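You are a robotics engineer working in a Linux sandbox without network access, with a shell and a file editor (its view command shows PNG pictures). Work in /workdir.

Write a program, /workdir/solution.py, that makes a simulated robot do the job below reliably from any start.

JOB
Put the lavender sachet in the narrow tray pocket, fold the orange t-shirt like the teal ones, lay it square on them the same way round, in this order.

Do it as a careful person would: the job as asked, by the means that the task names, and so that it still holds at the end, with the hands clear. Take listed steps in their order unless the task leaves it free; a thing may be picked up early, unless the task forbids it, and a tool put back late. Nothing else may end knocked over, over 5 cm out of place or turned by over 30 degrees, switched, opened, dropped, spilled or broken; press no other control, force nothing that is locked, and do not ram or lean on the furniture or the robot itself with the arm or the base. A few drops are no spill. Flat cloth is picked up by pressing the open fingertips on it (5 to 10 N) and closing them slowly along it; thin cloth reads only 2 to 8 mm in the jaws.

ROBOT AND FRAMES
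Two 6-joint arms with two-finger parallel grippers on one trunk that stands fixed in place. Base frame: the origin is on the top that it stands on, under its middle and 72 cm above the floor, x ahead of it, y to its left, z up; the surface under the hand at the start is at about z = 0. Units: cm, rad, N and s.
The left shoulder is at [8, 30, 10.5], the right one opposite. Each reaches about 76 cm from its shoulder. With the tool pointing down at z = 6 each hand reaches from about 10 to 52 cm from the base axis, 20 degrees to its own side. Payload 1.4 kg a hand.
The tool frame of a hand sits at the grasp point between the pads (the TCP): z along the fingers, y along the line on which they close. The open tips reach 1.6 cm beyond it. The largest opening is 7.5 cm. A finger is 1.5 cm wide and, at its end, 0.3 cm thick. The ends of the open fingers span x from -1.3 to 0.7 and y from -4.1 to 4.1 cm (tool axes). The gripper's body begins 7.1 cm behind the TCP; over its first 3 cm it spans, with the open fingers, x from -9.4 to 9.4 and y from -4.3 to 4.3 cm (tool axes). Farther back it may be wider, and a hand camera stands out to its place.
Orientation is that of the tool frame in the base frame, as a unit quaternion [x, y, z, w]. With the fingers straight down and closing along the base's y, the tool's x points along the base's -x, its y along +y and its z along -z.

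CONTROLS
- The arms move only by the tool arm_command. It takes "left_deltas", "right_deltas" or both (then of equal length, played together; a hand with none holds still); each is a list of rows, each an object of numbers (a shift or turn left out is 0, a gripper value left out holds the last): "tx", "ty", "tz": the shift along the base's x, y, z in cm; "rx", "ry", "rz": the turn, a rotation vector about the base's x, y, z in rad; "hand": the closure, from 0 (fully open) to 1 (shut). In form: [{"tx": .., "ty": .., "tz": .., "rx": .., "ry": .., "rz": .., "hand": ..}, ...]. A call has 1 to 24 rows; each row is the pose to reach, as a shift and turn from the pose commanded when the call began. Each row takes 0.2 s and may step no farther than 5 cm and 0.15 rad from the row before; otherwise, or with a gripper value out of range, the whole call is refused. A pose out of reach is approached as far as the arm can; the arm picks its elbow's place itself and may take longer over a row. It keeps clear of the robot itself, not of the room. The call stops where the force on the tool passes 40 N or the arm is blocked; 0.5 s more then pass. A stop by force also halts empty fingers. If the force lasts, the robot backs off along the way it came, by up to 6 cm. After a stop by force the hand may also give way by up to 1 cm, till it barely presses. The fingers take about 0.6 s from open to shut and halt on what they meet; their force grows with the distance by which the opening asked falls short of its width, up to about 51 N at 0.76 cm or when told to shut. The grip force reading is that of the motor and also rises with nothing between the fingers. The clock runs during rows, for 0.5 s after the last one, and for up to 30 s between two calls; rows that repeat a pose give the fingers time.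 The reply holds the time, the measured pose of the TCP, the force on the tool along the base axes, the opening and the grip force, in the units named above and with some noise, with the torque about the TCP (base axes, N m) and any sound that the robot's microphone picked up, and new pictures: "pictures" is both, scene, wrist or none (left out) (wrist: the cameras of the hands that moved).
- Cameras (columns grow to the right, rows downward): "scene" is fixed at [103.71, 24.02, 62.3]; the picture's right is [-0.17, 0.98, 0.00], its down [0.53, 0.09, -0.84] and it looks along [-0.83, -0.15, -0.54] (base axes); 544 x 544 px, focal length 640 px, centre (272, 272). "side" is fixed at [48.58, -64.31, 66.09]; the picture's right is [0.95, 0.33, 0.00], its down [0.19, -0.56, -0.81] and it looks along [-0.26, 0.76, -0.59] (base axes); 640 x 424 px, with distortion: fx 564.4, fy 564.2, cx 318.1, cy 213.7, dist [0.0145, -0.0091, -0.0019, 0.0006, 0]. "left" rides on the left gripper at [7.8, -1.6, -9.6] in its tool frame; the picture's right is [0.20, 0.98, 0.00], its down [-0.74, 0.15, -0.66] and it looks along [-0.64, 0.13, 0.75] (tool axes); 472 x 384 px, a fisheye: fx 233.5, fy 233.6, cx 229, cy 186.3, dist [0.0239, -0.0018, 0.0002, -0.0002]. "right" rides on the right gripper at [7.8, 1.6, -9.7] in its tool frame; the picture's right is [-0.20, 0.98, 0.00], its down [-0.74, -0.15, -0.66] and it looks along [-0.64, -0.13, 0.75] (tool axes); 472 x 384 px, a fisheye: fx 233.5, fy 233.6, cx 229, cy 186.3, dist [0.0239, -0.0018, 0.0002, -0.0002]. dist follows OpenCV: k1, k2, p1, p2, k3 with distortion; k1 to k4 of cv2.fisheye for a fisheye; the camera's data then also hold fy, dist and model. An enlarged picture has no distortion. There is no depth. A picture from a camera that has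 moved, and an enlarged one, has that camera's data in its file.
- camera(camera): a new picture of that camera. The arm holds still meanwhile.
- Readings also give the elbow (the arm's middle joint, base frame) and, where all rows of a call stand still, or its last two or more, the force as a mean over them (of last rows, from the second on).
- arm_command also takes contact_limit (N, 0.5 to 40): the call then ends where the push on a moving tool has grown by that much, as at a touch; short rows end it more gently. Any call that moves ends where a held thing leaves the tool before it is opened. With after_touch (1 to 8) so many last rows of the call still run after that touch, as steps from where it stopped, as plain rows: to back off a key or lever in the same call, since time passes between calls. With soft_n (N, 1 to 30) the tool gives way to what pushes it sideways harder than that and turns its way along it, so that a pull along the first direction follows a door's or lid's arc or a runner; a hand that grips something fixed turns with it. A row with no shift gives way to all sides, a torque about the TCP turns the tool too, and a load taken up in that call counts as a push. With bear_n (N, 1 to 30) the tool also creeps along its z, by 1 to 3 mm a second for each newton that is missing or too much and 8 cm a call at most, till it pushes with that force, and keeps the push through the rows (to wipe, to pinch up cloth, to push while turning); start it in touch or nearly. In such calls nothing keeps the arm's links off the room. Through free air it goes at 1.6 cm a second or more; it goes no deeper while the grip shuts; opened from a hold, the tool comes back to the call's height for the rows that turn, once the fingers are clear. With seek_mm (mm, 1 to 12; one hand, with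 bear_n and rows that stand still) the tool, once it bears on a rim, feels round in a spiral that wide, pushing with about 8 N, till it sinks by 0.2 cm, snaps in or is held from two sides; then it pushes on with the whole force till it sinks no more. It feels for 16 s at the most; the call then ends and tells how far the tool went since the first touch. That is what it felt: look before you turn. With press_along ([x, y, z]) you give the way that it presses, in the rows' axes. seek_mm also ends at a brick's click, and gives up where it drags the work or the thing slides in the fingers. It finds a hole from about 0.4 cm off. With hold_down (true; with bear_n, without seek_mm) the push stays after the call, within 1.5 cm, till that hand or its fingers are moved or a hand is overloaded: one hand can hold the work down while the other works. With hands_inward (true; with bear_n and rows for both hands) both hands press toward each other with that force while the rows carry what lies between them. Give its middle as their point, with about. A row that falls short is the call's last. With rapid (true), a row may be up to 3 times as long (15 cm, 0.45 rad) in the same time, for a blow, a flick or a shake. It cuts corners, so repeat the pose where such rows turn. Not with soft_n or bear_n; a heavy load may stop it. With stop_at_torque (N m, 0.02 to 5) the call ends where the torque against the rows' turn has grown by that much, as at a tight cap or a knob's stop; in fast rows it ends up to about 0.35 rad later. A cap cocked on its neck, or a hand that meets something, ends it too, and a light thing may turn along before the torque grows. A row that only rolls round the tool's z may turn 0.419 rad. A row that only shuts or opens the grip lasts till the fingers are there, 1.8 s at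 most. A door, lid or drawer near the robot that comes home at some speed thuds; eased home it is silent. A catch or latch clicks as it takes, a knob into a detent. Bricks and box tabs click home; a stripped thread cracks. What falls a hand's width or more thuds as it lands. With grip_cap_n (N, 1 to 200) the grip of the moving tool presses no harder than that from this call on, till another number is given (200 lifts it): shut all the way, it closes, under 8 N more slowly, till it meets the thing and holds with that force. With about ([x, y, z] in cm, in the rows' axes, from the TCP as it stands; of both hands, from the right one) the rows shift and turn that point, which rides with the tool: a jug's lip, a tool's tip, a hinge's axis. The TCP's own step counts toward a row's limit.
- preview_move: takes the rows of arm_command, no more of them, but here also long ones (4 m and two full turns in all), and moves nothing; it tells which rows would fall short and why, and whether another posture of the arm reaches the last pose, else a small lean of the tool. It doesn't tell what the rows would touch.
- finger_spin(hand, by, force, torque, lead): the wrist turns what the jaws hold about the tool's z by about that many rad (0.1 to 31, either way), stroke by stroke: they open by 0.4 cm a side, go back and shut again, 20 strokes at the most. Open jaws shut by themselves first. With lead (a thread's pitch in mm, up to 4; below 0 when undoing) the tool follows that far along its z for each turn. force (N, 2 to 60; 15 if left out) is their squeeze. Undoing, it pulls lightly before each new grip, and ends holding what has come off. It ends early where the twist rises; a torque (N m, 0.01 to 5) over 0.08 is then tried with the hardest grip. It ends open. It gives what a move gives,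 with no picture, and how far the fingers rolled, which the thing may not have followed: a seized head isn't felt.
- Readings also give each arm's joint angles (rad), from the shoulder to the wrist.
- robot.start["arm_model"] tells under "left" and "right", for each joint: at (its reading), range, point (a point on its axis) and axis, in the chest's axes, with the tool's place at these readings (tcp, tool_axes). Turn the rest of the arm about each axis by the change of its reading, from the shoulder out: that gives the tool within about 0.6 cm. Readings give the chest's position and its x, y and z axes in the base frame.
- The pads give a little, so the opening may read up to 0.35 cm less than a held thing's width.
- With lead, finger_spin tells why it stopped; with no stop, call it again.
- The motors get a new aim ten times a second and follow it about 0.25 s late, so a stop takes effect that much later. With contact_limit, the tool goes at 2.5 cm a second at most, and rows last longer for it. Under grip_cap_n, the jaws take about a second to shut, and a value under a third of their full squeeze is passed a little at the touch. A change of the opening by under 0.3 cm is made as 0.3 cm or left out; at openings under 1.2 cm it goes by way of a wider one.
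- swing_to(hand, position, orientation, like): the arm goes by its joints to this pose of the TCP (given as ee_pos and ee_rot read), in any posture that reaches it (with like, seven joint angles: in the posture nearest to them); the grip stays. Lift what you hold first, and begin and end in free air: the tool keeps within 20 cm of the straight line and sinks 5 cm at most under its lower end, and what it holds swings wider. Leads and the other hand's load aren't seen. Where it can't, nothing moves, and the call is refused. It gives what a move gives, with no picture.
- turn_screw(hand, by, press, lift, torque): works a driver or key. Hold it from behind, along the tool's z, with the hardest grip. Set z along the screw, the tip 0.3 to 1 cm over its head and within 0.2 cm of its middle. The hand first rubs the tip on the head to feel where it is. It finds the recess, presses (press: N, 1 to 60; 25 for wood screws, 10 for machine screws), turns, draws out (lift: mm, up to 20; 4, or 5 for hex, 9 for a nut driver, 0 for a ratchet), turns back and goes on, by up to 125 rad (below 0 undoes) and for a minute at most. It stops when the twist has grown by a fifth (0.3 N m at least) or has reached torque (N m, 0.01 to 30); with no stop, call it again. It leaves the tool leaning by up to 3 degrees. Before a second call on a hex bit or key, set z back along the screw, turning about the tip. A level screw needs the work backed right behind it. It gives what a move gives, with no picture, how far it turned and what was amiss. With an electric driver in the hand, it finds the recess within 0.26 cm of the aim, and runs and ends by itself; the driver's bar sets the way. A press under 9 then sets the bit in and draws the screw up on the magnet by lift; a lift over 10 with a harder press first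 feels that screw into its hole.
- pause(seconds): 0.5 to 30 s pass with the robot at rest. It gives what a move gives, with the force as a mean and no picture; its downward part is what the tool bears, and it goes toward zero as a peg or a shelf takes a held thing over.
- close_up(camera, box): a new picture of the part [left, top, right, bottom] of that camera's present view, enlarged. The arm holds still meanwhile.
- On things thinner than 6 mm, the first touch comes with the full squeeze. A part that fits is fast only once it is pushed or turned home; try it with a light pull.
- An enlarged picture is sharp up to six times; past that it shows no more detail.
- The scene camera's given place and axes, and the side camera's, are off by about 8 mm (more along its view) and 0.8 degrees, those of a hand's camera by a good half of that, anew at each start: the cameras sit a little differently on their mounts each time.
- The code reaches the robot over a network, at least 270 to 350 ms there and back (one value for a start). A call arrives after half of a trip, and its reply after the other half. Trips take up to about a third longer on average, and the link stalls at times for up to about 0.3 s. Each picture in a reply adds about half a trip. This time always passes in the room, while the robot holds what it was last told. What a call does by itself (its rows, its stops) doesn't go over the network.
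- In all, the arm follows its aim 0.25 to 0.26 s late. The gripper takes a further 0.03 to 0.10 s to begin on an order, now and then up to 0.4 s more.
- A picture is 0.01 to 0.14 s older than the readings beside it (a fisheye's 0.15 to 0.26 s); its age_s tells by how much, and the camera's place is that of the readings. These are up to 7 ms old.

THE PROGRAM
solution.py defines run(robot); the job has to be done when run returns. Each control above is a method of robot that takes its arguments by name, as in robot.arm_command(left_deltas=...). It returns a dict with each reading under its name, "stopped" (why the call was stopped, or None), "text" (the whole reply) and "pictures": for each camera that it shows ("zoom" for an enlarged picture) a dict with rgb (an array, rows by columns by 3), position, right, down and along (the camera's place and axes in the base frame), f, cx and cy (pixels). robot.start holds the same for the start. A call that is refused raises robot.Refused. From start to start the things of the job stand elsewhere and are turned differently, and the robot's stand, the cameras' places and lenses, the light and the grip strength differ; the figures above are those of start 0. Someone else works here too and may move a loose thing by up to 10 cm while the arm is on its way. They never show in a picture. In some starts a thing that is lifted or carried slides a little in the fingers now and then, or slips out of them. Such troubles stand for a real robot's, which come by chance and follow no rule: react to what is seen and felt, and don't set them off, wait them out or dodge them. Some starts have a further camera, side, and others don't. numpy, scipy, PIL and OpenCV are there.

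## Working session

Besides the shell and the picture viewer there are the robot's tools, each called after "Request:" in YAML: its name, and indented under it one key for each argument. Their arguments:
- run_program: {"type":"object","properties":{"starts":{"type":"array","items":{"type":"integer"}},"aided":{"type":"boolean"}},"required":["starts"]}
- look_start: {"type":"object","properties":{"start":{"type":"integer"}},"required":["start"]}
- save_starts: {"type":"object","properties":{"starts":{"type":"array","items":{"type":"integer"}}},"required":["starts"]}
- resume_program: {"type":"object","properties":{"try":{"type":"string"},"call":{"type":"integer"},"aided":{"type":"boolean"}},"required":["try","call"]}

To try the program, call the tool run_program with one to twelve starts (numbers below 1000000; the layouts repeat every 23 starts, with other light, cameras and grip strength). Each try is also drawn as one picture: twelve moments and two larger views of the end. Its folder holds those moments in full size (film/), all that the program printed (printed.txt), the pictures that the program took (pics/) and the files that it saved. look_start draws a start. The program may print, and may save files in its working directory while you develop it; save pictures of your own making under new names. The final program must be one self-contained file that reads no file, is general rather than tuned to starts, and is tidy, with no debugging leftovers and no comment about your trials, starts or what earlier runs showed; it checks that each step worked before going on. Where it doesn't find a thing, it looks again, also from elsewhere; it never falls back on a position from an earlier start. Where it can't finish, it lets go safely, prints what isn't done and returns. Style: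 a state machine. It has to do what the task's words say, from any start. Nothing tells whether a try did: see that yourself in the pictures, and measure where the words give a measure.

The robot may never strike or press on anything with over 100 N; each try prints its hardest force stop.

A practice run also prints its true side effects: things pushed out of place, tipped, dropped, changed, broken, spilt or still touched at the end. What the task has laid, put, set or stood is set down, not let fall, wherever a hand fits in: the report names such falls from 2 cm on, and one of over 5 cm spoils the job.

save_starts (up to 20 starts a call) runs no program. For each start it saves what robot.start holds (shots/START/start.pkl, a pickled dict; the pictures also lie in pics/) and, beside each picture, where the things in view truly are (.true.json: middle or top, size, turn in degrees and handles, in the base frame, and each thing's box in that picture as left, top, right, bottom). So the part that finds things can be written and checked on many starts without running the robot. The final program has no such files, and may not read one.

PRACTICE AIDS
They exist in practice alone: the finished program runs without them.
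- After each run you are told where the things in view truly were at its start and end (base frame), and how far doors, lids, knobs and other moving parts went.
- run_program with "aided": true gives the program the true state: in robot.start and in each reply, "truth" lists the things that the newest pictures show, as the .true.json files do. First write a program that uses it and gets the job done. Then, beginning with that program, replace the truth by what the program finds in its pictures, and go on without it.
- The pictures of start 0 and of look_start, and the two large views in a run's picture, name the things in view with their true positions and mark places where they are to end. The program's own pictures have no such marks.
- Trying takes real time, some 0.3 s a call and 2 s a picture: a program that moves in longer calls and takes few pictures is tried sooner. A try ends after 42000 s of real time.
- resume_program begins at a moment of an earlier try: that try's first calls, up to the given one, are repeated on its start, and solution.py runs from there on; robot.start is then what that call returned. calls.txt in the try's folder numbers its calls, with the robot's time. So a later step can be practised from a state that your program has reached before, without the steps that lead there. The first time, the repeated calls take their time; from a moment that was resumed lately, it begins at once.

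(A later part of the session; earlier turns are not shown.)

```bash
cd /workdir && grep -n "PARTS =" src_021/d_job.py; for n in 7 2 147 21 114 6 15 19 111 127 3 10; do echo "== $n"; awk '/STATE fold_in_half/{f=1} f{print} /STATE check_fold/{f=0}' runs/023_start$n/log.txt | grep -E "GRIP|n13|n1[0-9] .*-0.9\]|TROUBLE" | head -9 | sed -E 's/corner[0-9] scene_err.*yaw/yaw/; s/\[[0-9.]+ real [0-9]+\] n[0-9]+ gap[0-9.]+//' | cut -c1-150; done
```

```text
214:    PARTS = (Part((4, 7), 7, 15.0, 12.0, 8.2, 0.0, 2.5, 1.3), Part((27, 30, 33), 30, 18.7, 12.0, 8.4, 1.5, 2.8, 1.7))
== 7
 l cmd[55.3, -4.6, 4.8] at[55.4, -4.8, 5.5] Fz-0.8 w3.73 r cmd[55.7, -19.0, 4.8] at[55.7, -19.4, 5.1] Fz-0.1 w3.69 right/left
  GRIP left [56.0, -4.3] moved [0.0, 0.0] yaw -66 z [0.27, -0.59, -0.76]
  GRIP right [56.2, -20.8] moved [-0.3, -1.5] yaw 69 z [0.17, 0.45, -0.88]
 l cmd[55.3, -4.6, -0.9] at[55.7, -5.3, 0.5] Fz-0.2 w0.2 r cmd[55.5, -20.6, -0.9] at[55.5, -19.9, 1.2] Fz7.0 w0.26 
== 2
 l cmd[56.3, -6.5, 4.8] at[56.4, -6.6, 5.7] Fz2.2 w3.69 r cmd[56.3, -20.8, 4.8] at[56.2, -21.1, 5.7] Fz1.9 w3.69 right/left
  GRIP left [57.4, -5.0] moved [0.4, 1.2] yaw -67 z [0.28, -0.66, -0.7]
  GRIP right [55.8, -21.2] moved [-1.2, -0.1] yaw 67 z [0.19, 0.44, -0.88]
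 l cmd[56.7, -5.3, -0.9] at[57.1, -6.3, 1.5] Fz1.3 w0.26 r cmd[55.1, -20.9, -0.9] at[55.4, -20.7, 0.2] Fz2.7 w0.0 
  GRIP right [57.2, -21.6] moved [1.4, -0.4] yaw 67 z [0.19, 0.44, -0.88]
 r cmd[56.5, -21.3, -0.9] at[56.7, -20.9, 0.2] Fz5.2 w0.13 
TROUBLE fold_in_half the cloth has left the fingers
== 147
 l cmd[55.8, -7.7, 4.8] at[55.5, -7.7, 5.3] Fz-1.9 w3.65 r cmd[55.5, -22.1, 4.8] at[55.8, -22.5, 5.7] Fz2.4 w3.7 right/left
  GRIP left [55.9, -5.6] moved [-0.6, 1.9] yaw -69 z [0.26, -0.67, -0.7]
  GRIP right [56.6, -22.2] moved [0.4, 0.3] yaw 66 z [0.2, 0.44, -0.88]
 l cmd[55.2, -5.9, -0.9] at[55.6, -5.8, 1.0] Fz3.3 w0.0 r cmd[55.9, -21.8, -0.9] at[56.0, -21.9, 0.2] Fz3.3 w0.0 
  GRIP left [55.7, -5.0] moved [-0.2, 0.6] yaw -69 z [0.26, -0.67, -0.7]
  GRIP right [57.0, -21.8] moved [0.4, 0.4] yaw 66 z [0.2, 0.44, -0.88]
 l cmd[55.0, -5.3, -0.9] at[55.4, -4.9, 0.5] Fz4.2 w0.0 r cmd[56.2, -21.5, -0.9] at[56.4, -21.2, 0.5] Fz4.1 w0.0 
  GRIP left [58.3, -6.2] moved [2.6, -1.2] yaw -69 z [0.26, -0.67, -0.7]
  GRIP right [57.5, -21.7] moved [0.5, 0.1] yaw 66 z [0.2, 0.44, -0.88]
== 21
  GRIP left [57.1, -15.4] moved [2.5, -1.4] yaw -59 z [0.39, -0.62, -0.68]
  GRIP right [53.9, -28.4] moved [0.9, 0.5] yaw 61 z [0.23, 0.42, -0.88]
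TROUBLE fold_in_half the cloth has left the fingers
== 114
 l cmd[56.3, -6.8, 4.8] at[56.1, -6.9, 5.9] Fz-0.4 w3.74 r cmd[56.1, -21.2, 4.8] at[56.2, -21.2, 5.8] Fz2.2 w3.74 right/left
  GRIP left [56.4, -5.8] moved [-0.7, 0.7] yaw -68 z [0.27, -0.67, -0.7]
  GRIP right [55.6, -22.3] moved [-1.2, -0.8] yaw 66 z [0.19, 0.44, -0.88]
 l cmd[55.6, -6.1, -0.9] at[56.2, -7.0, 1.4] Fz2.4 w0.2 r cmd[54.9, -22.0, -0.9] at[55.0, -21.5, 0.5] Fz4.2 w0.23 
== 6
  GRIP left [55.0, 3.8] moved [0.2, -0.1] yaw -65 z [0.21, -0.43, -0.88]
  GRIP right [54.6, -12.5] moved [-0.8, -1.4] yaw 70 z [0.17, 0.45, -0.88]
 l cmd[54.2, 3.4, -0.9] at[54.8, 3.3, 0.2] Fz1.2 w0.19 r cmd[53.8, -12.2, -0.9] at[54.2, -11.6, 0.9] Fz4.1 w0.27 
== 15
  GRIP left [53.2, 10.6] moved [0.1, 0.7] yaw -71 z [0.16, -0.45, -0.88]
  GRIP right [52.4, -5.6] moved [0.2, -0.6] yaw 63 z [0.21, 0.43, -0.88]
 l cmd[52.5, 10.4, -0.9] at[52.8, 9.9, 1.0] Fz4.6 w0.23 r cmd[51.7, -5.2, -0.9] at[52.1, -4.6, 0.7] Fz3.9 w0.21 
== 19
  GRIP left [56.1, 11.0] moved [-0.3, 0.2] yaw -62 z [0.22, -0.42, -0.88]
  GRIP right [56.0, -5.5] moved [-1.6, -1.3] yaw 72 z [0.2, 0.61, -0.76]
 l cmd[55.3, 10.6, -0.9] at[55.7, 10.3, 0.4] Fz1.6 w0.21 r cmd[55.2, -5.2, -0.9] at[56.2, -4.1, 1.9] Fz5.5 w0.18 
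== 111
  GRIP left [54.4, 12.7] moved [-0.9, -0.1] yaw -62 z [0.23, -0.42, -0.88]
  GRIP right [57.4, -0.8] moved [0.7, 1.3] yaw 73 z [0.19, 0.62, -0.76]
 l cmd[53.7, 12.3, -0.9] at[54.3, 12.1, 0.2] Fz3.4 w0.2 r cmd[56.7, -0.6, -0.9] at[57.3, 0.2, 1.9] Fz4.9 w0.0 
  GRIP right [58.7, -0.8] moved [1.2, 0.0] yaw 73 z [0.19, 0.62, -0.76]
 r cmd[57.9, -0.5, -0.9] at[58.3, 0.6, 2.0] Fz5.0 w0.0 
  GRIP right [60.8, 0.3] moved [2.1, 1.1] yaw 74 z [0.21, 0.62, -0.75]
 r cmd[60.0, 0.6, -0.9] at[61.1, 1.4, 2.1] Fz1.9 w0.2 
== 127
  GRIP left [54.7, 12.7] moved [-0.1, 0.5] yaw -64 z [0.21, -0.43, -0.88]
  GRIP right [55.0, -3.8] moved [-0.5, -1.0] yaw 70 z [0.19, 0.53, -0.83]
 l cmd[54.0, 12.3, -0.9] at[54.2, 11.6, 0.6] Fz2.8 w0.21 r cmd[54.2, -3.6, -0.9] at[54.7, -2.7, 1.1] Fz3.6 w0.2 
== 3
  GRIP left [55.0, 6.0] moved [-0.6, 1.3] yaw -68 z [0.18, -0.44, -0.88]
  GRIP right [56.2, -11.5] moved [0.8, -1.2] yaw 66 z [0.19, 0.44, -0.88]
 l cmd[54.2, 5.7, -0.9] at[54.5, 4.8, 0.9] Fz4.9 w0.31 r cmd[55.4, -11.2, -0.9] at[55.5, -10.5, 1.3] Fz7.7 w0.27 
== 10
 l cmd[54.5, -1.4, 4.8] at[54.7, -1.6, 6.1] Fz2.4 w3.66 r cmd[55.0, -15.8, 4.8] at[55.2, -16.2, 5.7] Fz2.1 w3.93 right/left
  GRIP left [55.0, -0.8] moved [-0.2, 0.3] yaw -65 z [0.24, -0.51, -0.83]
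  GRIP right [54.9, -17.3] moved [-0.8, -1.2] yaw 69 z [0.17, 0.45, -0.88]
 l cmd[54.3, -1.1, -0.9] at[54.9, -1.9, 0.7] Fz4.3 w0.23 r cmd[54.2, -17.0, -0.9] at[54.5, -16.4, 1.0] Fz6.9 w0.26 
```

```bash
cd /workdir && grep -n "class Outline" -A 75 src/c_see.py; grep -n "class Eyes" -A 75 src/c_see.py
```

```text
215:class Outline:
216-    """The shirt's outline, pieced together from the views taken since it was last touched."""
217-
218-    def __init__(self):
219-        self.cloth, self.seen = np.zeros((2, *GRID.shape[:2]), bool)
220-        self.distance = np.full(GRID.shape[:2], np.inf)
221-
222-    def add(self, view, table):
223-        cloth = view.shirt(table)
224-        if cloth is None:
225-            return
226-        known = cloth | (view.seen & ~grown(table & opened(~view.warm, 2), 2))
227-        self.seen |= view.seen
228-        better = known & (view.distance <= self.distance)
229-        self.cloth[better], self.distance[better] = cloth[better], view.distance[better]
230-
231-    def rim(self, wanted):
232-        """The best seen of the outline's points for which `wanted` holds."""
233-        bare = ~self.cloth & np.isfinite(self.distance)
234-        rim = largest(opened(self.cloth, 2)) & grown(opened(bare, 2), 2)
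235-        points, distance = GRID[rim], self.distance[rim]
236-        keep = wanted(points)
237-        return points[keep & (distance < distance[keep].min() + 9)] if keep.any() else points[keep]
238-
239-    def corner(self, outward, near, radius):
240-        """The point within `radius` of `near` that lies farthest outward, or None."""
241-        points = self.rim(lambda p: norm(p - near) < radius)
242-        if len(points) < 10:
243-            return None
244-        reach = points @ outward
245-        return points[reach > reach.max() - 0.25].mean(0)
246-
247-    def edge(self, near, outward, reach=5.0, half=1.5):
248-        """Where the line through `near` leaves the cloth in the direction `outward`, or None."""
249-        frame = Frame(near, outward)
250-        points = self.rim(lambda p: frame.covers(p, (2 * reach, 2 * half)))
251-        lane = np.floor(frame.t(points) * 2.5)
252-        outermost = [frame.s(points[lane == i]).max() for i in np.unique(lane)]
253-        return frame.point(np.median(outermost)) if len(outermost) >= 2.5 * half else None
254-
255-    def middle(self, near=None, radius=4.0):
256-        """The middle of the cloth, or of its part around `near`."""
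257-        points = GRID[largest(self.cloth)]
258-        if near is not None:
259-            points = points[norm(points - near) < radius]
260-        return points.mean(0) if len(points) else None
261-
262-
263-class Eyes:
264-    """Gives views from the newest pictures, with the cameras' places corrected by what has been seen."""
265-
266-    def __init__(self, arms):
267-        self.arms, self.mount_errors, self.sightings = arms, {hand: [] for hand in HANDS}, []
268-        # Seen from the side or from behind, the arms hide the work, so the other fixed camera may be the better one.
269-        askew = {name: abs(angle(-self.picture(name)['along'])) + handicap
270-                 for name, handicap in (('scene', 0.0), ('side', 0.5)) if name in arms.reading['pictures']}
271-        self.fixed = min(askew, key=askew.get)
272-        self.fixed_position = self.picture(self.fixed)['position']
273-        for hand in HANDS:
274-            self.note_mount(hand)
275-
276-    def picture(self, camera, points=None):
277-        """A camera's picture since the last move; with points, an enlarged one of them, exposed for that part alone."""
278-        robot, pictures, key = self.arms.robot, self.arms.reading['pictures'], camera if points is None else (camera, 'enlarged')
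279-        if key not in pictures and points is None:
280-            pictures[key] = robot.camera(camera=camera)['pictures'][camera]
281-        elif key not in pictures:
282-            whole = self.picture(camera)
283-            pixels, size = project(whole, points), np.array(whole['rgb'].shape[1::-1])
284-            box = *np.clip(pixels.min(0), 0, size - 61), *np.clip(pixels.max(0), 60, size - 1)
285-            pictures[key] = robot.close_up(camera=camera, box=[int(v) for v in box])['pictures']['zoom']
286-        return pictures[key] | {name: np.array(pictures[key][name], float) for name in ('position', 'right', 'down', 'along')}
287-
288-    def forget(self):
289-        self.arms.reading['pictures'] = {}
290-
263:class Eyes:
264-    """Gives views from the newest pictures, with the cameras' places corrected by what has been seen."""
265-
266-    def __init__(self, arms):
267-        self.arms, self.mount_errors, self.sightings = arms, {hand: [] for hand in HANDS}, []
268-        # Seen from the side or from behind, the arms hide the work, so the other fixed camera may be the better one.
269-        askew = {name: abs(angle(-self.picture(name)['along'])) + handicap
270-                 for name, handicap in (('scene', 0.0), ('side', 0.5)) if name in arms.reading['pictures']}
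271-        self.fixed = min(askew, key=askew.get)
272-        self.fixed_position = self.picture(self.fixed)['position']
273-        for hand in HANDS:
274-            self.note_mount(hand)
275-
276-    def picture(self, camera, points=None):
277-        """A camera's picture since the last move; with points, an enlarged one of them, exposed for that part alone."""
278-        robot, pictures, key = self.arms.robot, self.arms.reading['pictures'], camera if points is None else (camera, 'enlarged')
279-        if key not in pictures and points is None:
280-            pictures[key] = robot.camera(camera=camera)['pictures'][camera]
281-        elif key not in pictures:
282-            whole = self.picture(camera)
283-            pixels, size = project(whole, points), np.array(whole['rgb'].shape[1::-1])
284-            box = *np.clip(pixels.min(0), 0, size - 61), *np.clip(pixels.max(0), 60, size - 1)
285-            pictures[key] = robot.close_up(camera=camera, box=[int(v) for v in box])['pictures']['zoom']
286-        return pictures[key] | {name: np.array(pictures[key][name], float) for name in ('position', 'right', 'down', 'along')}
287-
288-    def forget(self):
289-        self.arms.reading['pictures'] = {}
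290-
291-    def note_mount(self, hand):
292-        error = mount_error(self.picture(hand), *self.arms.pose(hand), self.arms.width(hand)) if self.arms.jaws[hand] > 2 else None
293-        if error is not None:
294-            self.mount_errors[hand].append(error)
295-
296-    def hand(self, hand, z, part=None):
297-        """The view from a hand, or an enlarged one of the part of the table that `part` masks."""
298-        if part is None:
299-            self.note_mount(hand)
300-        picture, (p, R) = self.picture(hand, cells(part, z)), self.arms.pose(hand)
301-        picture['position'] += R @ np.median(self.mount_errors[hand] or [np.zeros(3)], 0) - droop(hand, p) * UP
302-        return View(picture, z, p)
303-
304-    def scene_turn(self):
305-        """The small turn of the fixed camera that best explains where the hands found what it showed."""
306-        seen, found = ([unit(pair[k] - self.fixed_position) for pair in self.sightings] + list(0.15 * np.eye(3)) for k in (0, 1))
307-        return Rotation.align_vectors(found, seen)[0].as_matrix()
308-
309-    def scene(self, z, part=None):
310-        """The view from the fixed camera, or an enlarged one of the part of the table that `part` masks."""
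311-        correction = self.scene_turn()
312-        points = None if part is None else self.fixed_position + (cells(part, z) - self.fixed_position) @ correction
313-        picture = self.picture(self.fixed, points)
314-        return View(picture | {axis: correction @ picture[axis] for axis in ('right', 'down', 'along')}, z)
315-
316-    def calibrate(self, seen, found):
317-        """Takes a point as the fixed camera showed it and as a hand's camera found it."""
318-        if norm(seen - found) < (4.0 if self.sightings else 7.0):
319-            self.sightings.append((self.fixed_position + self.scene_turn().T @ (seen - self.fixed_position), found))
```

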